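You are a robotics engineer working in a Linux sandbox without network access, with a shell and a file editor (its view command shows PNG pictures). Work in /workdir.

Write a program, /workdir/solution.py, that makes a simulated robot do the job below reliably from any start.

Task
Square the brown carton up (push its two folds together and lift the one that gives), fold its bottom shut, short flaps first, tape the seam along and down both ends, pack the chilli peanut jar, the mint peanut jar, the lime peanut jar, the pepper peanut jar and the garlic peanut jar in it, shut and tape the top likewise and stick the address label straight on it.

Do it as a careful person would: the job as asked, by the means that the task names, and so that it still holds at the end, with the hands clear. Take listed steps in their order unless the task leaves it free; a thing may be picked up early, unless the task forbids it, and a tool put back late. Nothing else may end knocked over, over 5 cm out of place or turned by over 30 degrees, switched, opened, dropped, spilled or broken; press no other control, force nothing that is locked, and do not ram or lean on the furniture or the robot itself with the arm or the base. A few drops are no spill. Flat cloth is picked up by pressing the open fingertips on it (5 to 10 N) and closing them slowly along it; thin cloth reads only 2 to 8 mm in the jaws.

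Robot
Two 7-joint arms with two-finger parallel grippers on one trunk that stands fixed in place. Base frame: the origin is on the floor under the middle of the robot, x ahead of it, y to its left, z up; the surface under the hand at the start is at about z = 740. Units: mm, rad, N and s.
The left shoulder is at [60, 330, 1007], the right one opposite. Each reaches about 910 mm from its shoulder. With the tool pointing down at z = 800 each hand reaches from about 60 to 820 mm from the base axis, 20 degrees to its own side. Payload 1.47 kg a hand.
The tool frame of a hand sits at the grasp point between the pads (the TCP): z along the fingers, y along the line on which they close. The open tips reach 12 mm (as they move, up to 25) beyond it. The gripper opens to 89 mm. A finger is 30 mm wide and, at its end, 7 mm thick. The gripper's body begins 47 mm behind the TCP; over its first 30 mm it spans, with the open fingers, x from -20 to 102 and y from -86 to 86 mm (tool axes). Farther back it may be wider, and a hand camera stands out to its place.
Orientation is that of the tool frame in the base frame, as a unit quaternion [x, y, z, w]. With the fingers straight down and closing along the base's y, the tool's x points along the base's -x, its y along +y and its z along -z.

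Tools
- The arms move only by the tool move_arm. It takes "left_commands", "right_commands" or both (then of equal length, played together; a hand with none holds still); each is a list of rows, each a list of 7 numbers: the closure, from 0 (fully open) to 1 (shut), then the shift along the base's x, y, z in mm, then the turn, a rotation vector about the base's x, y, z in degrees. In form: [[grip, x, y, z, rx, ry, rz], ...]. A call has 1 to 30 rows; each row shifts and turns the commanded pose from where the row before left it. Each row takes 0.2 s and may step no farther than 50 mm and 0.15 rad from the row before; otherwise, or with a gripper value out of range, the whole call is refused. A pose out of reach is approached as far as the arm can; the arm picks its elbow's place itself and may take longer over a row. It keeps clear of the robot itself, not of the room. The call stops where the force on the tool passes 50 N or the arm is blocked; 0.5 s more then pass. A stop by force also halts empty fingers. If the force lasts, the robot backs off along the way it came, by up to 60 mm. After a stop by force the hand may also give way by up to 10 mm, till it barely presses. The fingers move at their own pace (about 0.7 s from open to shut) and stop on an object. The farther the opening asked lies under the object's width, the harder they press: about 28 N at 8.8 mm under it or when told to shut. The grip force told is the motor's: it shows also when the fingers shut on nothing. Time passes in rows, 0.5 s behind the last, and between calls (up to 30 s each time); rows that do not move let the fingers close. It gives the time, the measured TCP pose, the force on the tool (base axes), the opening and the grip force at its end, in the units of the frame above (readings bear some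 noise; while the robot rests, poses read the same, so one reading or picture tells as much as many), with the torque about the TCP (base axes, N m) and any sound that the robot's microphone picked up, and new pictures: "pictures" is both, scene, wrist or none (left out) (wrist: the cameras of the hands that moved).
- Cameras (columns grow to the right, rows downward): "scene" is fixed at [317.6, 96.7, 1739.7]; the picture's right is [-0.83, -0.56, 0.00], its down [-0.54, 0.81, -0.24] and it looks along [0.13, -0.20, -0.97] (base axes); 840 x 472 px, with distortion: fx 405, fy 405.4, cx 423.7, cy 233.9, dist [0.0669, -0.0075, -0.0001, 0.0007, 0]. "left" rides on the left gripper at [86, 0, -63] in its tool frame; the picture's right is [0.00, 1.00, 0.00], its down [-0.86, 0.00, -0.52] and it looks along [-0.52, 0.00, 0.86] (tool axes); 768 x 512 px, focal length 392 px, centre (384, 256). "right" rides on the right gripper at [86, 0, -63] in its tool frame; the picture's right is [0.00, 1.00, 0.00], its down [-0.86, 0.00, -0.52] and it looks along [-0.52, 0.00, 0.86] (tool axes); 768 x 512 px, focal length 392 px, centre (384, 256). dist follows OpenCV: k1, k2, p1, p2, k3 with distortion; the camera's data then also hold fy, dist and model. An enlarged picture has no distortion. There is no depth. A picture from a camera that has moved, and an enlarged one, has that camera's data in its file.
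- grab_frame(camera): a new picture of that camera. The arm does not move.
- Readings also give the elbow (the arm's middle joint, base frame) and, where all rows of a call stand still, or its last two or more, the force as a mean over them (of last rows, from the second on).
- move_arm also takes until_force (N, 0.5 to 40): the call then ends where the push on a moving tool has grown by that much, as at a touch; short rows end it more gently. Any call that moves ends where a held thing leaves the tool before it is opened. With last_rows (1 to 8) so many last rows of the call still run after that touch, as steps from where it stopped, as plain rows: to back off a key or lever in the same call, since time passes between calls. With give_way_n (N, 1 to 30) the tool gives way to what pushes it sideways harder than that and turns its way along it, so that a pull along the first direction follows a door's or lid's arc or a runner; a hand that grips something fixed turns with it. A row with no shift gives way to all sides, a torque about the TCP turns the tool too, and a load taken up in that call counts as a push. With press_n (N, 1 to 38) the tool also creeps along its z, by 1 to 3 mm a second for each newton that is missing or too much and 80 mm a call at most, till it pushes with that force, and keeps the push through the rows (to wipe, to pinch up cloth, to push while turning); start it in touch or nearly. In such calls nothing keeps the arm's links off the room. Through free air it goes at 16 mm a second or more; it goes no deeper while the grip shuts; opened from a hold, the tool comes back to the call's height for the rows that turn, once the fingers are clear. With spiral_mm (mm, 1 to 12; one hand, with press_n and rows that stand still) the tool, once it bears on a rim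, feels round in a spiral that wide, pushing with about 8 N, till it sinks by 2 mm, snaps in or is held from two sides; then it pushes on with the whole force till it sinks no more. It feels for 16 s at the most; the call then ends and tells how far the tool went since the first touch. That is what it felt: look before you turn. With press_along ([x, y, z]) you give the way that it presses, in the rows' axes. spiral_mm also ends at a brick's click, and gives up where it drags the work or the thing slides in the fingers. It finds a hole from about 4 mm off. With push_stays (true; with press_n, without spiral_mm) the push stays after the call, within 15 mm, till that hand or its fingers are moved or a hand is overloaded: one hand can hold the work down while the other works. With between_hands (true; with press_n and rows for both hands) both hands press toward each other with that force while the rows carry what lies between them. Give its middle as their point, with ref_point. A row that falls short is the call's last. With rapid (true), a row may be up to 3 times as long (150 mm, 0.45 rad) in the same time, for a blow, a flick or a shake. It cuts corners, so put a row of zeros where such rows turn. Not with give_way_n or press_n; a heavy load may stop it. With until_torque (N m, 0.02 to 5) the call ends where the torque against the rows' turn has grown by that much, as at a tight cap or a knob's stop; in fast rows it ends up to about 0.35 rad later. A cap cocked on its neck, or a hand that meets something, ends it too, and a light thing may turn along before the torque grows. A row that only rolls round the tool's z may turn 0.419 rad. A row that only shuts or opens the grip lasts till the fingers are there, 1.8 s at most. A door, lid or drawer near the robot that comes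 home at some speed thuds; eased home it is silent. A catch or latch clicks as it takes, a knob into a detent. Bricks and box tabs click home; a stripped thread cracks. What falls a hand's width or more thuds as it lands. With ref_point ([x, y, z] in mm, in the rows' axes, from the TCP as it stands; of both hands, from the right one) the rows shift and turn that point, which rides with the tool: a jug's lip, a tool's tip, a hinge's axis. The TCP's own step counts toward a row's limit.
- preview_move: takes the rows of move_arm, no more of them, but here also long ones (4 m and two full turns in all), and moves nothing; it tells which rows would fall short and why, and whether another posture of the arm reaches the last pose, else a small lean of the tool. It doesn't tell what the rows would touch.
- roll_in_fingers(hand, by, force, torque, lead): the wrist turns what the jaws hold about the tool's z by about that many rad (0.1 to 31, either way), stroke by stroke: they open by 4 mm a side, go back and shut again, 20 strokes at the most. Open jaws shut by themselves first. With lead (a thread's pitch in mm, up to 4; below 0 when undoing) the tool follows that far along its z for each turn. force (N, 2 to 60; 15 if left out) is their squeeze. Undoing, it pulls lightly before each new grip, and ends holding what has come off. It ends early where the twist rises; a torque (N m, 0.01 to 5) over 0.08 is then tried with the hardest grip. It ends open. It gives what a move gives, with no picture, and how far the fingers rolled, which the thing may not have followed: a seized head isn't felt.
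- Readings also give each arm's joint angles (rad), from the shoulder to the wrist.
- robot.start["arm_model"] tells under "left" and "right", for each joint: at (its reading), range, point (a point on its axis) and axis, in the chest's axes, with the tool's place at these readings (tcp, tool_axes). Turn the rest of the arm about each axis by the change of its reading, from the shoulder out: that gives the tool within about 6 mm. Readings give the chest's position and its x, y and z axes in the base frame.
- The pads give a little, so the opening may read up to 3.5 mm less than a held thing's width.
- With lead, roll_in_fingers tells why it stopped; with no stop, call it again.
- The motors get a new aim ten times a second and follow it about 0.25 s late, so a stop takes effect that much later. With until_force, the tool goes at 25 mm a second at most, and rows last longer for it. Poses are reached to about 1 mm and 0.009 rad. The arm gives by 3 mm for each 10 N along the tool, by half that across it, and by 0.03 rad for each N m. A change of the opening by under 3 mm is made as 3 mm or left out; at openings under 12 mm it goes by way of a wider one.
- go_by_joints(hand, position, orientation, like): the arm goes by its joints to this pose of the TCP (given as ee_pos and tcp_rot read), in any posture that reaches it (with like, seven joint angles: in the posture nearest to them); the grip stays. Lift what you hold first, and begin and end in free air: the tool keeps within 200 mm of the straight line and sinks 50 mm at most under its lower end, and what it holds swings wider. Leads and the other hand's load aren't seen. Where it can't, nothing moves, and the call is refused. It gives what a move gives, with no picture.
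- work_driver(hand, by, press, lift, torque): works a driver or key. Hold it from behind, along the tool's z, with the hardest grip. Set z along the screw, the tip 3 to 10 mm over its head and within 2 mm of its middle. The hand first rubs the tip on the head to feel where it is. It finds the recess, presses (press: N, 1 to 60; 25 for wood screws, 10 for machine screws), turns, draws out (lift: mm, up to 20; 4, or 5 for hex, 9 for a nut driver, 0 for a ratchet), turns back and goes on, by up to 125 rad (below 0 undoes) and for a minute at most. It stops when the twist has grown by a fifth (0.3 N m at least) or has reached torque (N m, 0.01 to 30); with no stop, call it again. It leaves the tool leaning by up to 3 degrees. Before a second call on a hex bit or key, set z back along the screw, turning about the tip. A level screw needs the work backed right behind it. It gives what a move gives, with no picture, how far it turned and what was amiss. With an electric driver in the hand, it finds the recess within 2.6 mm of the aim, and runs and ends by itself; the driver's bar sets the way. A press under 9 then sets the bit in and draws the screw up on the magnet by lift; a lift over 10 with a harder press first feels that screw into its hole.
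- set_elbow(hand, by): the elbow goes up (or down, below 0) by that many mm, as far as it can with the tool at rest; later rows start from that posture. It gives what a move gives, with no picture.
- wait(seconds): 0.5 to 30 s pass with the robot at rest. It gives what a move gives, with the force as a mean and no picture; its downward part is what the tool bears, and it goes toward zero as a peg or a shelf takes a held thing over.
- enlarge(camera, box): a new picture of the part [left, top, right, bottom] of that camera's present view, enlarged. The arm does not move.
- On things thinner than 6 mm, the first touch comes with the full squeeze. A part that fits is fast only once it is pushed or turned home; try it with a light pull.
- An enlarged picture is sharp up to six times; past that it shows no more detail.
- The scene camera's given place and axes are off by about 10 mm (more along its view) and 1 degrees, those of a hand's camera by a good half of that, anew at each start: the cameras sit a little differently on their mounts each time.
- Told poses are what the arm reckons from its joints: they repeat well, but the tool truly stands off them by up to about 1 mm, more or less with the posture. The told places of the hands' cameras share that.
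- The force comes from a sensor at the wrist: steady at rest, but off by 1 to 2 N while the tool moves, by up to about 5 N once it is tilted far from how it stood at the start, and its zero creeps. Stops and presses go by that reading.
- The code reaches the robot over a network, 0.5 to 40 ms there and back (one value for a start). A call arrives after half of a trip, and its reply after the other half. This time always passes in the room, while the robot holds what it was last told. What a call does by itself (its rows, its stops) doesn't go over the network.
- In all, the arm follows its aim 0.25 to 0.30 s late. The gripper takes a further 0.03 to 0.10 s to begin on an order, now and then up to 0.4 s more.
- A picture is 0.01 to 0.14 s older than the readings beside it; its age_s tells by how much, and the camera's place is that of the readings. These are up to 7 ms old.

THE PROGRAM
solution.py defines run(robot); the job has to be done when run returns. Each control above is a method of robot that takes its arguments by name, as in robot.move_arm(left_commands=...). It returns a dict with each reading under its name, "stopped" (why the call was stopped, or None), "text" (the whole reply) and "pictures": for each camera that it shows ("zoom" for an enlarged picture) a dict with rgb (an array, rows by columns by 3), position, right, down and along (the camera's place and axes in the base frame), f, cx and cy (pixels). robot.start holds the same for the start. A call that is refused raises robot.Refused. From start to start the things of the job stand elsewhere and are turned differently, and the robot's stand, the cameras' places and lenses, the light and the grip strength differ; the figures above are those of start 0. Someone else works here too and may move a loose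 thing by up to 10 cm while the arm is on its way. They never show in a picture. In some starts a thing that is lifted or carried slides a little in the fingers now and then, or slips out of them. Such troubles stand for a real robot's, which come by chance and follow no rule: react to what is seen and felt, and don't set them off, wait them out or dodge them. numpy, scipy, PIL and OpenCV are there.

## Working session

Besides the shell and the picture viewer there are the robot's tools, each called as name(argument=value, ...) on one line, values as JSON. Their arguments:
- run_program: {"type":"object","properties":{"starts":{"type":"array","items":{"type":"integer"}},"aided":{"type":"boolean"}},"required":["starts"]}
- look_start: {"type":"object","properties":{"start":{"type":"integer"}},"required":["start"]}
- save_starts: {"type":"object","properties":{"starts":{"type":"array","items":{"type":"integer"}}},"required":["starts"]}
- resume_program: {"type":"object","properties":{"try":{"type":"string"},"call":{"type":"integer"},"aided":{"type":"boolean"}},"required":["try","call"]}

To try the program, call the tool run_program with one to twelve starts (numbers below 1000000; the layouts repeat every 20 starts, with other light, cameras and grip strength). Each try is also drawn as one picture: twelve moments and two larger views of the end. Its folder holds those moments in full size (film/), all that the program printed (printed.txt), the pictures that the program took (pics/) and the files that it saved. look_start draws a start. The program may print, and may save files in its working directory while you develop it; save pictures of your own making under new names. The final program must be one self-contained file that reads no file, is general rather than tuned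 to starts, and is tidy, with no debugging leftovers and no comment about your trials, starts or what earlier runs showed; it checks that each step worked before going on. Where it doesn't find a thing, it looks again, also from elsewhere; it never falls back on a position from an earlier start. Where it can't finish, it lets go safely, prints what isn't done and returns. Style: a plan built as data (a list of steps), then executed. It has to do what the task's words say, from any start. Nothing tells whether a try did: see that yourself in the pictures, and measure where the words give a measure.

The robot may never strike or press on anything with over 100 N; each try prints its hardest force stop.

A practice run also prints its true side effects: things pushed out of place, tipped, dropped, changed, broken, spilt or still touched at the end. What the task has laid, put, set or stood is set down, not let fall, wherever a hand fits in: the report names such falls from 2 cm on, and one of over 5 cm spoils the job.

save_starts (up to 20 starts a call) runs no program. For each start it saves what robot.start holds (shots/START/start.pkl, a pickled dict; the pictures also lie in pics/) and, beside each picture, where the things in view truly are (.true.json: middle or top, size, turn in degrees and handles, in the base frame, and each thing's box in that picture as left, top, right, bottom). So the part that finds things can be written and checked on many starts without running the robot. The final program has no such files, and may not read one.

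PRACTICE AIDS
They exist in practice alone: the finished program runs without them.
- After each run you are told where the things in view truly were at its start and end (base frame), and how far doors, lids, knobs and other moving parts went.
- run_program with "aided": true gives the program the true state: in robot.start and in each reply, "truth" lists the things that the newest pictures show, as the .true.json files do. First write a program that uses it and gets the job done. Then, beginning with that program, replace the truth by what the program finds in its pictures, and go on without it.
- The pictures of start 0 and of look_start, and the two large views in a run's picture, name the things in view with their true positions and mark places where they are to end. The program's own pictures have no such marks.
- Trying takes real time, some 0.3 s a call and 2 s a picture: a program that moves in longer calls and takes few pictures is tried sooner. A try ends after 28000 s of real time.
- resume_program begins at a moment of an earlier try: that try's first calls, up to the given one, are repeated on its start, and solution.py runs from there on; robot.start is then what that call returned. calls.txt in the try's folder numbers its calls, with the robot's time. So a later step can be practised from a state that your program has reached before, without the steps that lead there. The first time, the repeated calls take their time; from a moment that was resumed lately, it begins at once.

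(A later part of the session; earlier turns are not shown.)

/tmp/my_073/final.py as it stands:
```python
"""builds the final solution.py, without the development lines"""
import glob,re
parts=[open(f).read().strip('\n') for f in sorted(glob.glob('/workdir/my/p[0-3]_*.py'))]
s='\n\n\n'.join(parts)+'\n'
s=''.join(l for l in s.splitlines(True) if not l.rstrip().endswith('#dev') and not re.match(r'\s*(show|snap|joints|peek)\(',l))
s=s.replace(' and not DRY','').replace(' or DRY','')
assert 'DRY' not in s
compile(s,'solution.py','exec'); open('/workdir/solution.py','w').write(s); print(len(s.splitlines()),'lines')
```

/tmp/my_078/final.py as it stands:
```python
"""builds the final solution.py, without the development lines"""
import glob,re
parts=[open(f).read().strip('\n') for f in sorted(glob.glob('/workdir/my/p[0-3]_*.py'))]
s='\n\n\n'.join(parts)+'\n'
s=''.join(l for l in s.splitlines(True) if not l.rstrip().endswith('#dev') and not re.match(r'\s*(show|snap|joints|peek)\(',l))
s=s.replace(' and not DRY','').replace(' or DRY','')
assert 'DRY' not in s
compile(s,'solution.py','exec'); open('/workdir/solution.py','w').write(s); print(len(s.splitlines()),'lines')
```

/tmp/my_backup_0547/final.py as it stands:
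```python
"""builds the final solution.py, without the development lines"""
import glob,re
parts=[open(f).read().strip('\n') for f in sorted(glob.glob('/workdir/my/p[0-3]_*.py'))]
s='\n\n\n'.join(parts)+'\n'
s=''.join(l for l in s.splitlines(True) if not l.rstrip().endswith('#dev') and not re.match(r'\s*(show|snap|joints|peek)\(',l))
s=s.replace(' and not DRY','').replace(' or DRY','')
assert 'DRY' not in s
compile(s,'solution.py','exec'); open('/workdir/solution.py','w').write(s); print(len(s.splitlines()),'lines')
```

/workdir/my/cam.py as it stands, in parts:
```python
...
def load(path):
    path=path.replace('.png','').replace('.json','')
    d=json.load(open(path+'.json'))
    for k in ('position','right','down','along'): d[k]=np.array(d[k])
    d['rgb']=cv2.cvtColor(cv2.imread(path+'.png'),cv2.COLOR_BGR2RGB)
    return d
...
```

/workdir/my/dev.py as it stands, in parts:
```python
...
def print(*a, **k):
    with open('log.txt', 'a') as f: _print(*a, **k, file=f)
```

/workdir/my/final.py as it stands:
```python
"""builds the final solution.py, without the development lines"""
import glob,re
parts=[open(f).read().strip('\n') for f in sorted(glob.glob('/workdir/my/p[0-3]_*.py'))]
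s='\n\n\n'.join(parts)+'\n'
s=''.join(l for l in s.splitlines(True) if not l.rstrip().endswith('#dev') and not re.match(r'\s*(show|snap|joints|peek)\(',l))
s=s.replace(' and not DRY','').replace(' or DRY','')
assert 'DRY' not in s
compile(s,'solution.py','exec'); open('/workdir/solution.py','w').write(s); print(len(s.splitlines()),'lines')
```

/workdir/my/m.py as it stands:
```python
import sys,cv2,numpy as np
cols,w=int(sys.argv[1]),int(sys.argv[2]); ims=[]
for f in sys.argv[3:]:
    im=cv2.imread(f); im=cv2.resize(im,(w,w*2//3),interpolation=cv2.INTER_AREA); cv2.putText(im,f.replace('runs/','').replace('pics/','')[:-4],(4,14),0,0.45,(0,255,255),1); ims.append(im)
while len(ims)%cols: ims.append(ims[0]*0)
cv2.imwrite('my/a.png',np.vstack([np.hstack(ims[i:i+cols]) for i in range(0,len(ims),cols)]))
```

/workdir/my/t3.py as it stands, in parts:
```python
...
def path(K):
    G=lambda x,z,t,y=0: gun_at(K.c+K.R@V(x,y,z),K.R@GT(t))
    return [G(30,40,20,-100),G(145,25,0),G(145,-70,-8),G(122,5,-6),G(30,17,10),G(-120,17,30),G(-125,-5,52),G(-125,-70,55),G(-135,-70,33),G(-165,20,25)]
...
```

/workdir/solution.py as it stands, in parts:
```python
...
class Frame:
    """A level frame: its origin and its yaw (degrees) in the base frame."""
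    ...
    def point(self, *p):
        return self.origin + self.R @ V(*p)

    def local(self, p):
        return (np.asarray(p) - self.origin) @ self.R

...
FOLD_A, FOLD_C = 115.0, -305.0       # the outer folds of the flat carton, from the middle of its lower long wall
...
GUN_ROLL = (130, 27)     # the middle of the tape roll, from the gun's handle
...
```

```bash
cd /workdir; d=runs/087_start102; python3 my/m.py 2 760 $d/pics/017_left.png $d/pics/018_right.png $d/film/08_39s.png $d/pics/004_right.png; cat $d/pics/018_right.json; ls runs | grep -E "start(2|22|42)$"; cat my/p1_eyes.py
```

```text
{"position": [511.9, -509.0, 959.7], "right": [-0.9936, -0.1127, -0.0013], "down": [-0.11, 0.9671, 0.2298], "along": [-0.0247, 0.2285, -0.9733], "f": 391.6, "cx": 384.0, "cy": 256.0, "age_s": 0.117}072_start42
073_start42
077_start42
078_start42
079_start22
# ---------------------------------------------------------------- seeing

# Each colour as margins that are all positive for it; from log red/green, log blue/green and log brightness.
COLOURS = {
    'brown': lambda r, b, light: [(r - b - 0.21) / 0.15, (r + 0.08) / 0.1, (0.67 - r) / 0.1],
    'red': lambda r, b, light: [(r - 0.42) / 0.15, (b + 0.35) / 0.12, (0.33 - b) / 0.15],
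    'green': lambda r, b, light: [(-0.42 - r - b) / 0.15, (-0.13 - r) / 0.1, (-0.07 - b) / 0.1],
    'yellow': lambda r, b, light: [(-0.82 - b) / 0.25, (0.33 - r) / 0.07],
    'purple': lambda r, b, light: [(r - 0.19) / 0.12, (b - 0.33) / 0.15],
    'dark': lambda r, b, light: [(-0.4 - light) / 0.3, (0.2 - np.hypot(r, b)) / 0.08],
    'grey': lambda r, b, light: [(0.25 - light) / 0.2, (0.22 - np.hypot(r, b)) / 0.08],
    'white': lambda r, b, light: [(light - 0.05) / 0.2, (0.22 - np.hypot(r, b)) / 0.08],
}


def opened(image, size):
    return cv2.morphologyEx(image, cv2.MORPH_OPEN, np.ones((size, size)))


def closed(image, size):
    return cv2.morphologyEx(image, cv2.MORPH_CLOSE, np.ones((size, size)))


class View:
    """A picture of a hand's camera, corrected for the camera's offset on its mount and for its colour cast."""

    def __init__(self, picture, mount, cast=0):
        axes = np.stack([picture[k] for k in ('right', 'down', 'along')], 1)
        self.rgb, self.f, self.middle = picture['rgb'], picture['f'], V(picture['cx'], picture['cy']) - 0.5
        self.place = picture['position'] + axes @ mount[:3]
        self.axes = axes @ Rotation.from_rotvec(mount[3:], degrees=True).as_matrix()
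        self.logs = np.log(cv2.GaussianBlur(self.rgb.astype(np.float32), (0, 0), 0.8) + 6) - np.float32(cast)
        self.maps = {}

    def rays(self, pixels):
        rays = np.c_[(pixels - self.middle) / self.f, np.ones(len(pixels))] @ self.axes.T
        return rays / np.linalg.norm(rays, axis=1, keepdims=True)

    def pixels(self, points):
        """Where the points appear that lie ahead of the camera."""
        seen = (points - self.place) @ self.axes
        seen = seen[seen[:, 2] > 20]
        return self.middle + self.f * seen[:, :2] / seen[:, 2:]

    def plan(self, image, corner, size):
        """A level square of an image as seen from above, a pixel for each mm."""
        lens = V((self.f, 0, self.middle[0]), (0, self.f, self.middle[1]), (0, 0, 1))
        warp = lens @ self.axes.T @ np.c_[np.eye(3, 2), corner - self.place]
        return cv2.warpPerspective(image, warp, (size, size), flags=cv2.WARP_INVERSE_MAP | cv2.INTER_LINEAR,
                                   borderMode=cv2.BORDER_REPLICATE)

    def trace(self, image, guess, reach, swing):
        """The level line near a frame's x axis along which an image is brightest, as a frame, and the mean there."""
        line = np.linspace(-100, 100, 60)[:, None] * V(1, 0, 0)

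        def mean(frame):
            return map_coordinates(image, self.pixels(frame.origin + line @ frame.R.T).T[::-1], order=1).mean()

        best = max((Frame(guess.point(0, v, 0), guess.yaw + yaw) for v in np.arange(-reach, reach, 0.5)
                    for yaw in np.arange(-swing, swing, 0.25)), key=mean)
        return best, mean(best)

    def likeness(self, colour):
        """For each pixel, 1 if it has the colour and -1 if not. A 'mottled' colour takes in fine detail too."""
        if colour.startswith('mottled'):
            detail = np.clip(((closed(self.logs, 11) - opened(self.logs, 11)).max(2) - 0.22) / 0.1, -1, 1)
            return opened(closed(np.maximum(detail, self.likeness(colour.split()[1])), 25), 25)
        if colour not in self.maps:
            r, g, b = self.logs.transpose(2, 0, 1)
            like = np.clip(np.min(COLOURS[colour](r - g, b - g, g - np.median(g)), 0), -1, 1)
            if colour == 'dark':    # leave out thin lines, and the fingers, which reach in from the lower edge
                like = opened(like, 7)
                blobs = cv2.connectedComponents((like > 0).astype(np.uint8))[1]
                like[np.isin(blobs, blobs[-1]) & (blobs > 0)] = -1
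            self.maps[colour] = like
        return self.maps[colour]

    def sums(self, colour, blur):
        """The likeness summed along the rows; with a blur, only its steps count."""
        if (colour, blur) not in self.maps:
            like = self.likeness(colour)
            steps = like - cv2.GaussianBlur(like, (0, 0), blur) if blur else like
            self.maps[colour, blur] = np.pad(np.cumsum(steps, 1), ((0, 0), (1, 0)))
        return self.maps[colour, blur]

    def cover(self, points, colour, blur=0):
        """The likeness summed over the outline of a convex body, and the outline's area in the picture."""
        pixels, (rows, columns) = self.pixels(points), self.rgb.shape[:2]
        if len(pixels) < 3:
            return np.zeros(2)
        hull = pixels[cv2.convexHull(pixels.astype(np.float32), returnPoints=False)[:, 0]]
        hull = np.roll(hull, -hull[:, 1].argmin(), 0)
        top, lowest = hull[0, 1], hull[:, 1].argmax()
        y = np.arange(max(0, round(top)), min(rows, round(hull[lowest, 1]) + 1))
        share = np.minimum(y + 0.5, hull[lowest, 1]) - np.maximum(y - 0.5, top)
        sums, ends = self.sums(colour, blur), []
        for side in (hull[:lowest + 1], np.vstack([hull[:1], hull[:lowest - 1:-1]])):
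            x = np.clip(np.interp(y, side[:, 1], side[:, 0]) + 0.5, 0, columns - 1e-3)
            k = x.astype(int)
            ends.append(np.stack([sums[y, k] + (x - k) * (sums[y, k + 1] - sums[y, k]), x]))
        return (ends[0] - ends[1]) @ share


CAMERA, CAMERA_TILT = V(86, 0, -63), 31                # in the tool's axes
OPEN_TIPS = V((15, -49.4, 12.2), (15, 49.4, 12.2))     # the edges of the open fingertips that face the camera


def fingers(pictures):
    """The pixels of each open finger: the fingers are what stays dark in all pictures."""
    grey = np.max([p['rgb'].mean(2) for p in pictures], 0)
    blobs = cv2.connectedComponents((grey < 1.6 * np.percentile(grey[-100:], 10)).astype(np.uint8))[1]
    return [blobs == np.bincount(side[side > 0]).argmax() for side in np.split(blobs[-1], 2)]


def tip_of(finger):
    rows, columns = np.nonzero(finger)
    top = np.sort(rows)[10]
    return V(columns[rows == top + 1].mean(), top - 0.5)


def colour_cast(pictures):
    """How far the colour of the grey fingers is from grey."""
    grey = np.any(fingers(pictures), 0)
    logs = np.log(np.mean([p['rgb'][grey] for p in pictures], (0, 1)) + 6)
    return logs - logs[1]


def calibrate(pictures, hand):
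    """A camera's offset on its mount (mm, degrees), from pictures of which the last was taken at the pose given.

    With the right offset the rays to matched features meet, and the fingertips appear where they are.
    """
    sift = cv2.SIFT_create(1500, contrastThreshold=0.02)
    features = [sift.detectAndCompute(cv2.cvtColor(p['rgb'], cv2.COLOR_RGB2GRAY), None) for p in pictures]
    pairs = []
    for i, j in combinations(range(len(pictures)), 2):
        (spots, marks), (other_spots, other_marks) = features[i], features[j]
        matches = np.array([(spots[a.queryIdx].pt, other_spots[a.trainIdx].pt)
                            for a, b in cv2.BFMatcher().knnMatch(marks, other_marks, k=2)
                            if a.distance < 0.7 * b.distance]).reshape(-1, 2, 2) - 0.25
        pairs.append((i, j, matches[np.linalg.norm(matches[:, 0] - matches[:, 1], axis=1) > 8]))
    seen_tips = V(*map(tip_of, fingers(pictures)))

    def misses(mount):
        views, found = [View(p, mount) for p in pictures], [mount / (6, 6, 6, 0.6, 0.6, 0.6) * 0.3]
        found.append(np.tile((views[-1].pixels(hand.p + OPEN_TIPS @ hand.R.T) - seen_tips).ravel(), 25) / 2)
        for i, j, matches in pairs:
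            base = unit(views[j].place - views[i].place)
            a, b = views[i].rays(matches[:, 0]), views[j].rays(matches[:, 1])
            spread = np.hypot(np.linalg.norm(np.cross(base, a), axis=1), np.linalg.norm(np.cross(base, b), axis=1))
            found.append(views[i].f * np.cross(a, b) @ base / spread)
        return np.concatenate(found)

    mount = np.zeros(6)
    for scale in (30, 8, 2, 0.7):
        mount = least_squares(misses, mount, loss='cauchy', f_scale=scale, x_scale=(6, 6, 6, 0.6, 0.6, 0.6)).x
    print('   mount', np.round(mount, 2).tolist(), int((np.abs(misses(mount)) < 1).sum()), np.round(misses(mount)[6:10] * 2, 1))  #dev
    return mount


def box(x, y, z, n=2):
    """Points on the edges of a box."""
    points = np.stack(np.meshgrid(*[np.linspace(*span, n) for span in (x, y)], z), -1).reshape(-1, 3)
    return points[np.isin(points[:, 0], x) | np.isin(points[:, 1], y)]


def drum(x, y, radius, z):
    return V(*[(x + radius * cos(a), y + radius * sin(a), h) for a in range(0, 360, 15) for h in z])


class Shape(namedtuple('Shape', 'name parts grain least_fit', defaults=(0.25,))):
    """A thing made of convex parts (colour, points); grain is the step of a search for it, in mm."""

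    def locate(self, views, guess, reach, swing):
        """Searches round a guess, by reach (mm) and swing (degrees). Returns the best frame and its fit, up to 1."""
        radius = max(np.hypot(*points.T[:2]).max() for _, points in self.parts)
        per_mm = np.degrees(1 / radius) if swing else 0

        def frame(x):
            return Frame(guess.origin + (x[0], x[1], 0), guess.yaw + x[2] * per_mm)

        def covers(x, blur):
            f = frame(x)
            return V(*[sum(view.cover(f.origin + points @ f.R.T, colour, blur) for view in views)
                       for colour, points in self.parts])

        def steps(span):
            return np.linspace(-span, span, 2 * int(np.ceil(span / self.grain)) + 1)

        grid = product(steps(reach), steps(reach), steps(swing / per_mm if swing else 0))
        x = V(*max(grid, key=lambda x: covers(x, 50)[:, 0].sum()))
        for blur, size in ((20, self.grain / 2), (5, 1.5)):
            x = minimize(lambda x: -covers(x, blur)[:, 0].sum(), x, method='Nelder-Mead',
                         options=dict(initial_simplex=x + size * np.eye(4, 3), xatol=0.1, fatol=np.inf)).x
        likeness, area = covers(x, 0).T
        return frame(x), (likeness / (area + 50)).min()


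class Disc(namedtuple('Disc', 'name colour radius height')):
    """A thing known by its round, level top."""

    least_fit = 0.47

    def locate(self, views, guess, reach, swing):
        """Searches a plan view for a ring of edges round the colour. Returns the best frame and its fit, up to 1."""
        y, x = np.mgrid[-30:31, -30:31]
        ring = np.exp(-(np.hypot(x, y) - self.radius) ** 2 / 1.5)
        ring = ring * np.exp(2j * np.arctan2(y, x)) / ring.sum()
        inside = np.hypot(x, y) < self.radius - 3
        corner, size = guess.origin + (-reach - 30, -reach - 30, self.height), int(2 * reach + 61)
        fits = []
        for view in views:
            plan = view.plan(view.logs, corner, size)
            slope = cv2.Sobel(plan, -1, 1, 0) + 1j * cv2.Sobel(plan, -1, 0, 1)
            edges = (slope ** 2).sum(2) / ((np.abs(slope) ** 2).sum(2) + 0.15)
            roundness = cv2.filter2D(edges.real, -1, ring.real) + cv2.filter2D(edges.imag, -1, ring.imag)
            colour = cv2.filter2D(view.plan(view.likeness(self.colour), corner, size), -1, inside / inside.sum())
            fits.append(roundness * np.clip(colour + 0.4, 0, 1))
        fit = np.mean(np.sort(fits, 0)[-2:], 0)[30:-30, 30:-30]
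        row, column = np.unravel_index(fit.argmax(), fit.shape)
        return Frame(guess.origin + (column - reach, row - reach, 0), guess.yaw), fit.max()


def nodded(pose, target):
    """The pose, turned about the line on which the fingers close so that its camera looks toward the target."""
    x, _, z = (target - pose.p) @ pose.R - CAMERA
    return pose._replace(R=pose.R @ ry(np.clip(np.degrees(np.arctan2(x, z)) + CAMERA_TILT, -40, 40)))


def eye_on(target, distance, yaw, pitch):
    """The pose from which a hand's camera looks at the target, along the yaw and by the pitch off the vertical."""
    R = rz(yaw) @ ry(CAMERA_TILT - pitch) @ DOWN
    return Pose(target - R @ (CAMERA + distance * V(-sin(CAMERA_TILT), 0, cos(CAMERA_TILT))), R, 0)


class Job:
    """The robot, and what is known of the things."""

    def __init__(self, robot):
        self.robot, self.arms = robot, Arms(robot)
        self.mounts, self.casts, self.jars = {}, {}, {}
        self.carton = self.label = None
        self.gun = self.gun_home = None    # where the gun is known to lie, and where it belongs
        self.skew = 0                      # how the left hand is turned against the label

    def look(self, *hands):
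        return [View(self.robot.grab_frame(camera=h)['pictures'][h], self.mounts[h], self.casts[h]) for h in hands]

    def find(self, shape, guess, *hands, reach=110, swing=20):
        """Looks for a thing round where it was last; if it is not seen, looks again from other places."""
        home = {h: self.arms.aim[h] for h in hands}
        for shift in (None, (0, 0, 70), (-50, 0, 120), (50, 0, 120)):
            if shift:
                elsewhere = {h: [nodded(pose.shifted(V(*shift)), guess.origin)] for h, pose in home.items()}
                with suppress(OutOfReach):
                    self.arms.go(**elsewhere, rest=1)
            frame, fit = shape.locate(self.look(*hands), guess, reach, swing)
            if fit > shape.least_fit:
                return frame
        raise Unseen('the %s is not to be seen' % shape.name)

    def close_in(self, shape, frame, ways, eyes=None, **search):
        """Takes the hands up to a thing, until it is still seen where they went. ways(frame) gives their poses."""
        for _ in range(5):
            track = ways(frame)
            self.arms.go(**track, step=30, rest=1)
            self.arms.tare(*track)
            aimed, frame = frame, self.find(shape, frame, *(eyes or track), **search)
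            if frame.near(aimed, 7, 4):
                return frame
        raise Failed('the %s does not stay in one place' % shape.name)
```

View /workdir/my/a.png

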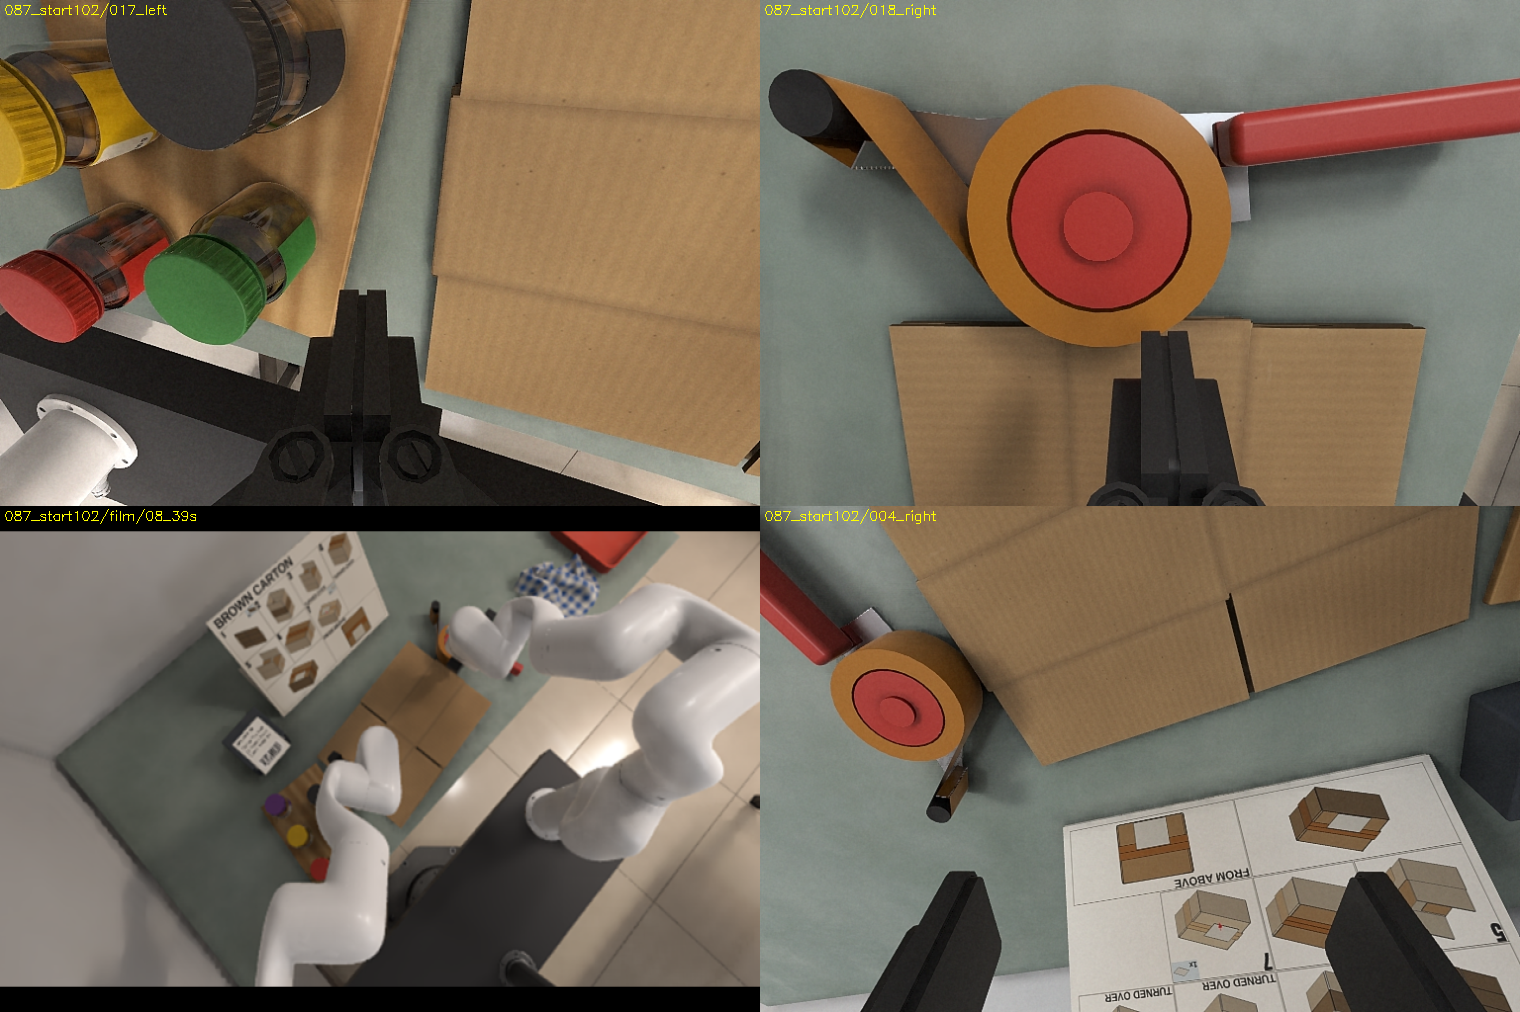

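```bash
cd /workdir; grep -H "lane" runs/07[2-9]*/log.txt runs/08*/log.txt | cut -c1-140; grep -B8 -A8 "lane" runs/079_start22/log.txt | cut -c1-220; grep -B8 -A8 "lane" runs/078_start42/log.txt | cut -c1-220; python3 - <<'E'
import json
for s in range(16):
    T={}
    for c in ('scene','left','right'): T.update({t['name']:t for t in json.load(open(f'shots/{s}/pics/000_{c}.true.json'))['things']})
    print(s, T['brown carton']['centre'],T['brown carton']['yaw'], {k:v for k,v in T.get('red tape gun',{}).items() if k in('centre','yaw','handles','size')})
E
```

```text
runs/072_start40/log.txt:   lane -15
runs/072_start41/log.txt:   lane 15
runs/072_start42/log.txt:   lane -30
runs/072_start43/log.txt:   lane 0
runs/072_start44/log.txt:   lane 30
runs/072_start45/log.txt:   lane 30
runs/072_start46/log.txt:   lane 30
runs/072_start47/log.txt:   lane -25
runs/072_start48/log.txt:   lane -15
runs/072_start50/log.txt:   lane 0
runs/073_start11/log.txt:   lane 20
runs/073_start14/log.txt:   lane 30
runs/073_start16/log.txt:   lane 0
runs/073_start30/log.txt:   lane 0
runs/073_start33/log.txt:   lane 0
runs/073_start41/log.txt:   lane 5
runs/073_start42/log.txt:   lane -30
runs/073_start43/log.txt:   lane 0
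runs/073_start45/log.txt:   lane 30
runs/073_start46/log.txt:   lane 30
runs/073_start50/log.txt:   lane 0
runs/073_start9/log.txt:   lane -15
runs/079_start16/log.txt:   lane 0 [123.3  21.8 102.4  11.4 113.8]
runs/079_start19/log.txt:   lane 0 [125.9  23.9 101.8  12.6 113.8]
runs/079_start22/log.txt:   lane -30 [115.5  17.6 104.   32.2 120.5]
runs/079_start23/log.txt:   lane 0 [145.   41.1 124.2  40.4 142.1]
runs/079_start24/log.txt:   lane 30 [151.3  54.4 116.8  13.8 104.9]
runs/079_start25/log.txt:   lane 30 [182.4  85.2 138.4  41.8 133.1]
runs/079_start26/log.txt:   lane 30 [126.7  24.4 100.6   8.2 110.2]
runs/079_start28/log.txt:   lane -10 [123.8  22.9 108.2  26.8 128.7]
runs/079_start29/log.txt:   lane -15 [125.8  28.8 119.8  44.3 145.8]
runs/079_start31/log.txt:   lane 5 [149.5  48.6 119.1  21.9 119.7]
runs/079_start34/log.txt:   lane 30 [149.8  46.5 124.9  29.8 130.6]
runs/079_start41/log.txt:   lane -30 [130.4  29.2 105.4  10.5 112. ]
runs/084_start19/log.txt:   lane 0 [125.7  25.2 102.7  13.3 114.1]
runs/084_start21/log.txt:   lane 20 [155.1  63.6 106.3  12.8  91.8]
runs/084_start23/log.txt:   lane 0 [144.8  41.7 123.   40.9 141.2]
runs/084_start25/log.txt:   lane 30 [181.9  85.3 138.2  41.7 132.8]
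runs/084_start31/log.txt:   lane 5 [150.4  48.2 118.8  22.7 119.4]
runs/084_start33/log.txt:   lane 0 [137.3  34.  112.3  32.  133.4]
runs/084_start40/log.txt:   lane -25 [123.7  26.7 117.5  45.2 145. ]
runs/084_start44/log.txt:   lane 30 [152.9  54.6 115.   15.  104.1]
runs/084_start47/log.txt:   lane -25 [161.4  60.7 134.6  38.  132.3]
runs/084_start49/log.txt:   lane 0 [131.2  28.7 120.1  35.3 137.8]
[7] see garlic jar [565. 149. 750.] 0.0 fit 0.83 moved 107 err [ 0. -2.  0.] 0.0 0.7s
== 0 find the things 7 t 13 [0.35, 0.38, 0.01, 1.31, 0.02, 1.38, -0.33] [0.02, 0.21, -0.33, 1.58, 0.46, 1.3, -1.46]
[14] see flat carton [ 465.9 -125.2  740. ] 5.2 fit 0.82 moved 3 err [-0.9  1.9  0. ] -0.8 0.7s
[15] see chilli jar [383. 168. 750.] 0.0 fit 0.86 moved 1 err [ 1. -2.  0.] 0.0 0.0s
[15] see mint jar [420.  73. 750.] 0.0 fit 0.82 moved 2 err [ 2. -1.  0.] 0.0 0.0s
[15] see lime jar [475. 157. 750.] 0.0 fit 0.39 moved 3 err [ 2. -4.  0.] 0.0 0.0s
[15] see pepper jar [510.  62. 750.] 0.0 fit 0.65 moved 1 err [ 1. -2.  0.] 0.0 0.0s
[15] see garlic jar [455.  39. 750.] 0.0 fit 0.00 moved 156 err [-110. -112.    0.] 0.0 0.0s
   lane -30 [115.5  17.6 104.   32.2 120.5]
[19] squeeze 7.0 l p[-28.8 119.1  26.5] F[-0.1  9.7  2.2] w0.0 r p[ -29.3 -312.1   30.2] F[ -0.6 -12.8   3.4] w0.0
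[20] squeeze 11.0 l p[-27.8 118.7  26.2] F[-2.7 17.3  6.1] w0.0 r p[ -29.9 -311.6   30.3] F[ -1.2 -18.5   3.2] w0.0
[21] lift 10 l p[-28.3 121.   52.7] F[ 0.1 18.4  0.2] w0.0 r p[ -31.1 -308.7   28.2] F[ -0.4 -18.6   0. ] w0.0
[22] lift 20 l p[-27.8 119.8  94.6] F[-0.1 12.7  1.9] w0.0 r p[ -29.9 -299.6   29.2] F[ -0.5 -14.6   1.5] w0.0
[23] lift 30 l p[-27.6 119.8 133. ] F[-0.2  9.6  2.9] w0.0 r p[ -29.7 -284.4   29.4] F[ -0.1 -11.1  -0.4] w0.0
[24] lift 40 l p[-28.1 119.4 167.9] F[0.3 7.2 3.2] w0.0 r p[ -30.3 -264.1   29.8] F[-0.3 -8.2 -2. ] w0.0
[25] lift 50 l p[-28.2 118.2 198.6] F[0.4 6.3 4.4] w0.0 r p[ -30.3 -239.2   30.6] F[-0.1 -8.6 -1.7] w0.0
[26] lift 60 l p[-27.8 117.3 223. ] F[0.7 4.9 4.9] w0.0 r p[ -30.3 -209.9   30.8] F[-0.2 -6.4 -1.6] w0.0
0 [465.0, -140.0, 742.0] -89.0 {}
1 [506.0, -117.0, 742.0] -86.0 {}
2 [467.0, -127.0, 742.0] -84.0 {}
3 [448.0, -147.0, 742.0] -100.0 {}
4 [490.0, -135.0, 742.0] -79.0 {}
5 [506.0, -149.0, 742.0] -85.0 {}
6 [448.0, -125.0, 742.0] -79.0 {}
7 [500.0, -157.0, 742.0] -89.0 {}
8 [444.0, -131.0, 742.0] -84.0 {}
9 [469.0, -143.0, 742.0] -87.0 {}
10 [477.0, -149.0, 742.0] -65.0 {}
11 [483.0, -135.0, 742.0] -77.0 {}
12 [493.0, -118.0, 742.0] -90.0 {}
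13 [463.0, -138.0, 742.0] -101.0 {}
14 [452.0, -151.0, 742.0] -76.0 {}
15 [475.0, -125.0, 742.0] -90.0 {}
```

```bash
cd /workdir; cat my/p2_b.py
```

```text
# ---------------------------------------------------------------- the tape gun
# The gun's own axes, from its handle: x toward the head, y toward the roll, z up as it lies.

GUN_GRIP, GUN_LEAN = V(45, 0, 1), -33     # the TCP on the handle, and the hand's lean about the line on which it closes
GUN_HANDLE = 22.0                         # its width
TO_ROLLER, ROLLER_RADIUS = V(191.5, -33.5, 0), 12.0
ROLLER_END = Shape('roller', [('dark', drum(0, 0, ROLLER_RADIUS, (26,)) @ rx(90).T)], 6)
END_WALL, LID = 118.6, 5.0                # the outer faces, from the carton's middle and from its upper hinges
FAR, TOP, NEAR = (1, 0), (0, 1), (-1, 0)  # the outward normals (u, z) of the three faces that take tape


def roller_at(carton, u, z, tilt, push=(0, 0), longer=0, lean=GUN_LEAN):
    """The pose that has the roller at u, z over the seam while the carton bears on it with the force given.

    With a positive tilt the gun's head points toward the far end.
    """
    gun = np.stack([V(sin(tilt), 0, -cos(tilt)), V(cos(tilt), 0, sin(tilt)), V(0, -1, 0)], 1)
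    lever = gun @ (TO_ROLLER + V(longer, 0, 0))
    force, soft = V(push[0], 0, push[1]), unit(np.cross(lever, V(0, 1, 0)))
    give = 1.5 * (force @ soft) * soft + 0.55 * force
    return Pose(carton.point(*(V(u, 0, z) - give - lever)), carton.R @ gun @ ry(lean) @ DOWN, 0)


def over_gun(gun, up, opening, R=ry(GUN_LEAN) @ DOWN):
    return gun.hand(GUN_GRIP + up * UP, R, opening, part=(0, 0, 0))


def gun_way(carton):
    """The stations at which the gun is swung round low over the table, and then raised and turned upright."""
    stations = [((510, -560, TABLE + 100), rz(35)), ((550, -550, TABLE + 110), rz(125)),
                ((610, -480, carton.origin[2] + 170), rz(138) @ ry(30) @ rx(-45))]
    return [Pose(V(*p), R @ ry(GUN_LEAN) @ DOWN, 0) for p, R in stations] + [roller_at(carton, 150, 60, -30)]


def grasp_gun(arms, grip):
    """Brings the open fingers down to a pose at the gun's handle and shuts them."""
    arms.move('right', grip.shifted(80 * UP), grip.shifted(15 * UP), step=25)
    arms.move('right', grip, step=5)
    arms.grasp('right', GUN.name, GUN_HANDLE)


def lay_gun(arms, grip):
    """Lowers the gun onto the table, lets go of it and lifts the hand."""
    arms.move('right', grip.opened(0).shifted(UP), step=8, rest=1)
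    show(arms, 'gun down', ['right'])
    arms.release('right', grip.opening)
    arms.move('right', grip.shifted(40 * UP), grip.shifted(110 * UP), step=25, rest=1)


def bring_gun_home(job):
    """Looks over the table for the gun that has slipped in the fingers or out of them, and lays it at its place."""
    arms, home = job.arms, job.gun_home
    middle = home.shifted(100, 0, 0)

    def grip(gun):
        turn = wrap(gun.yaw - bearing('right', gun.origin))
        return over_gun(gun, 0, 54, rz(np.clip(turn, -165, 165) - turn) @ AHEAD)

    def above(gun):
        arms.swing('right', grip(gun).shifted(250 * UP), POSTURES['over fallen gun'])
        return dict(right=[grip(gun).shifted(140 * UP)])

    for _ in range(5):
        with suppress(OutOfReach):
            arms.rise('right', TABLE + 300)
        arms.swing('right', eye_on(middle.origin, 430, 180, 10), POSTURES['over fallen gun'])
        gun = job.find(GUN, middle, 'right', reach=240, swing=180)
        if gun.near(home, 20, 6):
            job.gun = Frame(gun.origin, wrap(gun.yaw))
            return
        with suppress(Missed):
            gun = job.close_in(GUN, gun, above)
            grasp_gun(arms, grip(gun))
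            arms.shift('right', 70 * UP, step=8)
            towards = bearing('right', gun.origin)
            start = Frame(gun.origin, towards + np.clip(wrap(gun.yaw - towards), -165, 165))
            way = [over_gun(start.toward(home, t), 70, 0, AHEAD) for t in (0.25, 0.5, 0.75, 1)]
            arms.move('right', *way, step=25, turn=5.5)
            lay_gun(arms, grip(home))
    raise Failed('the tape gun cannot be laid at its place')


def take_gun(job):
    """Takes the gun by its handle and turns it upright over the carton."""
    arms = job.arms
    if not job.gun:
        bring_gun_home(job)
    arms.swing('right', over_gun(job.gun, 200, 0), POSTURES['over gun'])
    gun = job.close_in(GUN, job.gun, lambda frame: dict(right=[over_gun(frame, 110, 54)]))
    grasp_gun(arms, over_gun(gun, 0, 54))
    job.gun, job.gun_home = None, job.gun_home or gun
    arms.move('right', over_gun(gun, 70, 0), step=8)
    show(arms, 'gun', ['right'])
    arms.move('right', *gun_way(job.carton), step=25, turn=5.5)


class Roller:
    """Rolls the gun over the carton's faces, and corrects its aim by what it sees and feels."""

    def __init__(self, job):
        self.job, self.arms, self.carton = job, job.arms, job.carton
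        self.longer, self.lean, self.proud = 3.0, GUN_LEAN - 5.5, {FAR: -2.0, TOP: 0.0, NEAR: 0.0}

    def pose(self, face, at, force=0, gap=0, tilt=None):
        """The roller on a face, at a place u along the top or z down an end."""
        spot = V(at, LID) if face == TOP else V(face[0] * END_WALL, at)
        if tilt is None:
            tilt = {FAR: -37, TOP: np.interp(at, [-END_WALL, -80, 0], [28, 15, 0]), NEAR: 73}[face]
        middle = spot + (ROLLER_RADIUS + gap + self.proud[face]) * V(*face)
        return roller_at(self.carton, *middle, tilt, force * V(*face), self.longer, self.lean)

    def hop(self, *poses):
        self.arms.move('right', *poses, step=14, turn=5)
        self.arms.tare('right')

    def sight(self):
        """Shows the roller to the left camera, over the seam, and learns how the gun sits in the fingers."""
        u, gap = 5, 18
        aimed = self.carton.shifted(u, 0, LID + ROLLER_RADIUS + gap)
        self.hop(self.pose(TOP, 60, gap=40, tilt=-20), self.pose(TOP, u, gap=gap, tilt=-15))
        for _ in range(5):
            view, = self.job.look('left')
            seen, fit = ROLLER_END.locate([view], aimed, 48, 0)
            eye, end = aimed.local(view.place), aimed.local(seen.point(0, -26, 0))
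            _, v, z = eye + (end - eye) * eye[0] / (eye[0] - end[0]) + V(0, 26, 0)
            print('   roller', round(fit, 2), 'aside %.1f longer %.1f' % (v, -z))  #dev
            if DRY: return  #dev
            if fit < 0:
                break
            self.lean -= np.degrees(v / TO_ROLLER[0])
            self.longer -= z
            if fit > 0.5 and np.hypot(v, z) < 4.5:
                return
            self.hop(self.pose(TOP, u, gap=gap, tilt=-15))
        raise Failed('the roller is not to be seen over the seam')

    def press(self, face, at, force):
        """Rolls to a place, and returns once the roller presses there."""
        for _ in range(8):
            self.arms.move('right', self.pose(face, at, force), step=6, turn=3, rest=1)
            felt = (self.arms.force('right') @ self.carton.R)[::2] @ face
            print('[%d] at %.0f felt %.1f longer %.1f' % (self.arms.robot.n, at, felt, self.longer), V(*self.proud.values()), self.arms.force('right') @ self.carton.R, self.arms.opening('right'), 'left', self.arms.force('left') @ self.carton.R)  #dev
            if DRY: self.arms.heard += 'rip'; return  #dev
            excess = np.clip((felt - force) * (1.2 if face == FAR else 0.5), -3.5, 4)
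            if face == TOP:
                self.longer += excess
            else:
                self.proud[face] += excess
            if felt > 0.7 * force:
                return
        raise Failed('the roller does not meet the carton')

    def lay(self, face, *places, force=6.5):
        """Rolls from place to place. Returns whether tape was heard to unwind on each stretch, and not to break."""
        unwound = True
        for at in places:
            before = len(self.arms.heard)
            self.press(face, at, force)
            unwound &= 'rip' in self.arms.heard[before:]
        return unwound and 'snap' not in self.arms.heard

    def cut(self, leg):
        """Tips the gun until its blade is heard to cut the tape at the near end."""
        self.arms.heard = ''
        for z in (-leg, -47):
            self.arms.move('right', self.pose(NEAR, z, 4, tilt=55), step=5, turn=2.5)
            for tilt in (47, 44, 41, 38):
                self.arms.move('right', self.pose(NEAR, z, 4, tilt=tilt), step=5, turn=2.5, rest=1)
                show(self.arms, f'cut {tilt}', ['right'], K=self.carton)
                if 'snap' in self.arms.heard or DRY:
                    self.arms.move('right', self.pose(NEAR, z, gap=35, tilt=tilt), step=8)
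                    return True
        self.arms.move('right', self.pose(NEAR, -leg, gap=35, tilt=45), step=8)
        return False


def across_seam(carton, gap):
    return on_flap(carton, (HOLD_U, SHORT, 3), (0, -1, 0), ry(-15) @ ACROSS, 90, SHORT, gap)


def beside_seam(carton, gap):
    return carton.hand((-40, 66, LID + gap), rx(-42) @ ACROSS, part=(-15, 0, tips(0)))


def hold_down(job, finger):
    """Holds the shut carton down with the left hand; finger(carton, gap) is its pose at a gap over the flaps."""
    arms, carton = job.arms, job.carton
    if np.linalg.norm(arms.aim['left'].p - finger(carton, 0).p) > 40:
        arms.move('left', arms.aim['left'].shifted(20 * UP), finger(carton, 20), finger(carton, 3), step=15)
        arms.tare('left')
        arms.move('left', finger(carton, -10), step=4, rest=2)
    arms.press('left', -UP, 22)


def run_strip(job, roller, leg):
    """Runs a strip up the far end, along the seam and down the near end. Returns whether it lies there in one piece."""
    carton, pose, edge = job.carton, roller.pose, END_WALL - 12
    hold_down(job, across_seam)
    roller.sight()
    roller.hop(pose(TOP, 60, gap=30, tilt=-20), pose(TOP, END_WALL + 26, gap=25, tilt=-30), pose(FAR, -leg - 6, gap=12))
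    roller.press(FAR, -leg - 6, 6)
    job.arms.heard = ''
    whole = roller.lay(FAR, -25, -3, force=6)
    roller.hop(pose(FAR, -3, gap=5), pose(FAR, LID + 22, tilt=-30), pose(TOP, edge, gap=8))
    if FORCE_RETRY and FORCE_RETRY.pop(): whole = False  #dev
    if not whole:
        return False
    roller.press(TOP, edge, 4.5)
    roller.press(TOP, 80, 6.5)
    if not roller.lay(TOP, 45):
        return False
    hold_down(job, beside_seam)
    whole = roller.lay(TOP, 0, -45, -78, -edge)
    roller.hop(pose(TOP, -edge, gap=6), pose(TOP, -END_WALL - 18, gap=3, tilt=50), pose(NEAR, -4, gap=9))
    roller.press(NEAR, -4, 6.5)
    whole &= roller.lay(NEAR, -leg)
    whole &= roller.cut(leg)
    roller.hop(roller_at(carton, -170, 50, 25))
    whole &= find_seam(*job.look('left'), carton, 4, 1.5) is None or DRY
    roller.hop(roller_at(carton, 0, 60, 0), gun_way(carton)[-1])
    if FORCE_RETRY and FORCE_RETRY.pop(): whole = False  #dev
    return whole


def tape_seam(job, leg):
    """Tapes the seam; over a strip that has broken or missed it, runs another."""
    if not job.arms.holds['right']:
        take_gun(job)
    roller = Roller(job)
    for _ in range(4):
        if run_strip(job, roller, leg):
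            return
        print('The strip does not lie in one piece along the seam.')
    raise Failed('the seam cannot be taped')


def put_gun_back(job):
    """Takes the left hand off the carton, and lays the gun where it was."""
    arms, home, here = job.arms, job.gun_home, job.arms.aim['left']
    arms.move('left', here.shifted(20 * UP), here.shifted(V(-60, 130, 130)))
    try:
        arms.move('right', *gun_way(job.carton)[::-1], over_gun(home, 70, 0), step=25, turn=5.5)
        lay_gun(arms, over_gun(home, 0, 54))
        job.gun = job.find(GUN, home, 'right')
        arms.move('right', over_gun(home, 240, 0))
        if not job.gun.near(home, 35, 12):
            raise Missed('the tape gun does not lie at its place')
    except Missed as trouble:
        print('Trying again: %s.' % trouble)
        bring_gun_home(job)
```

```bash
cd /workdir; python3 my/final.py; cat > /tmp/clear.py <<'E'
import glob,re,sys,numpy as np
sys.path.insert(0,'/workdir')
from solution import *
seen={}
for f in sorted(glob.glob('runs/*/job_7.txt')):
    s=int(re.search(r'start(\d+)',f).group(1))%20
    d=eval(open(f).read()); seen[s]=d
for s in sorted(seen):
    d=seen[s]; flat=Frame(*d['carton'][1:]); gun=Frame(*d['gun'][1:])
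    x,y,_=flat.local(gun.point(*GUN_ROLL,0))
    print(s, 'roll at %.0f, %.0f beyond fold'%(x,FOLD_C-y), [round(np.hypot(x-l,y-FOLD_C+41)-66) for l in (-60,-45,-30,-15,0,15,30,45,60)], gun.origin.round(), round(gun.yaw))
E
python3 /tmp/clear.py; grep -h "tape gun" shots/*/pics/*.true.json | head -3;  python3 - <<'E'
import json,glob
for f in glob.glob('/workdir/shots/*/pics/*.true.json'):
    for t in json.load(open(f))['things']:
        if 'tape' in t['name']: print(f,t)
E
```

```text
1573 lines
0 roll at 48, 66 beyond fold [45, 31, 16, 2, -11, -24, -35, -40, -38] [ 388. -512.  769.] -11
1 roll at -22, 110 beyond fold [13, 7, 4, 4, 7, 12, 20, 30, 41] [ 384. -545.  769.] -6
2 roll at 25, 58 beyond fold [20, 6, -9, -23, -36, -46, -48, -39, -27] [ 413. -543.  769.] 14
3 roll at 153, 68 beyond fold [149, 134, 119, 104, 90, 75, 60, 46, 31] [ 401. -536.  769.] -14
4 roll at -34, 76 beyond fold [-22, -29, -31, -26, -17, -6, 7, 20, 34] [ 400. -491.  769.] -22
5 roll at -38, 58 beyond fold [-38, -48, -48, -38, -25, -11, 4, 18, 33] [ 372. -551.  769.] 5
6 roll at -22, 78 beyond fold [-13, -23, -28, -29, -23, -14, -3, 10, 24] [ 382. -566.  769.] 15
7 roll at 36, 67 beyond fold [33, 19, 5, -9, -22, -33, -39, -38, -30] [ 412. -524.  769.] -14
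8 roll at 50, 64 beyond fold [46, 32, 17, 3, -11, -24, -36, -43, -41] [ 407. -535.  769.] 7
9 roll at 43, 94 beyond fold [50, 37, 24, 13, 2, -6, -11, -13, -10] [ 412. -586.  769.] 9
10 roll at -113, 71 beyond fold [-5, 8, 22, 37, 51, 66, 80, 95, 110] [ 399. -553.  769.] -6
11 roll at -57, 80 beyond fold [-27, -25, -18, -8, 3, 16, 30, 44, 58] [ 388. -556.  769.] 2
12 roll at 21, 96 beyond fold [32, 20, 9, -1, -7, -11, -10, -6, 1] [ 386. -533.  769.] -6
13 roll at 100, 50 beyond fold [94, 79, 64, 49, 34, 19, 4, -11, -25] [ 364. -535.  769.] 0
14 roll at -32, 75 beyond fold [-22, -30, -32, -28, -20, -8, 5, 18, 32] [ 384. -556.  769.] 1
15 roll at 63, 94 beyond fold [68, 54, 41, 28, 16, 5, -4, -10, -13] [ 411. -553.  769.] 0
16 roll at 63, 94 beyond fold [68, 55, 41, 29, 17, 6, -3, -10, -13] [ 411. -552.  769.] 0
17 roll at 60, 93 beyond fold [65, 52, 39, 26, 14, 3, -5, -11, -14] [ 412. -551.  769.] 0
18 roll at 63, 93 beyond fold [67, 54, 40, 28, 16, 5, -4, -11, -14] [ 410. -551.  769.] 0
19 roll at 61, 94 beyond fold [66, 53, 39, 27, 15, 4, -5, -11, -13] [ 411. -551.  769.] 0
```

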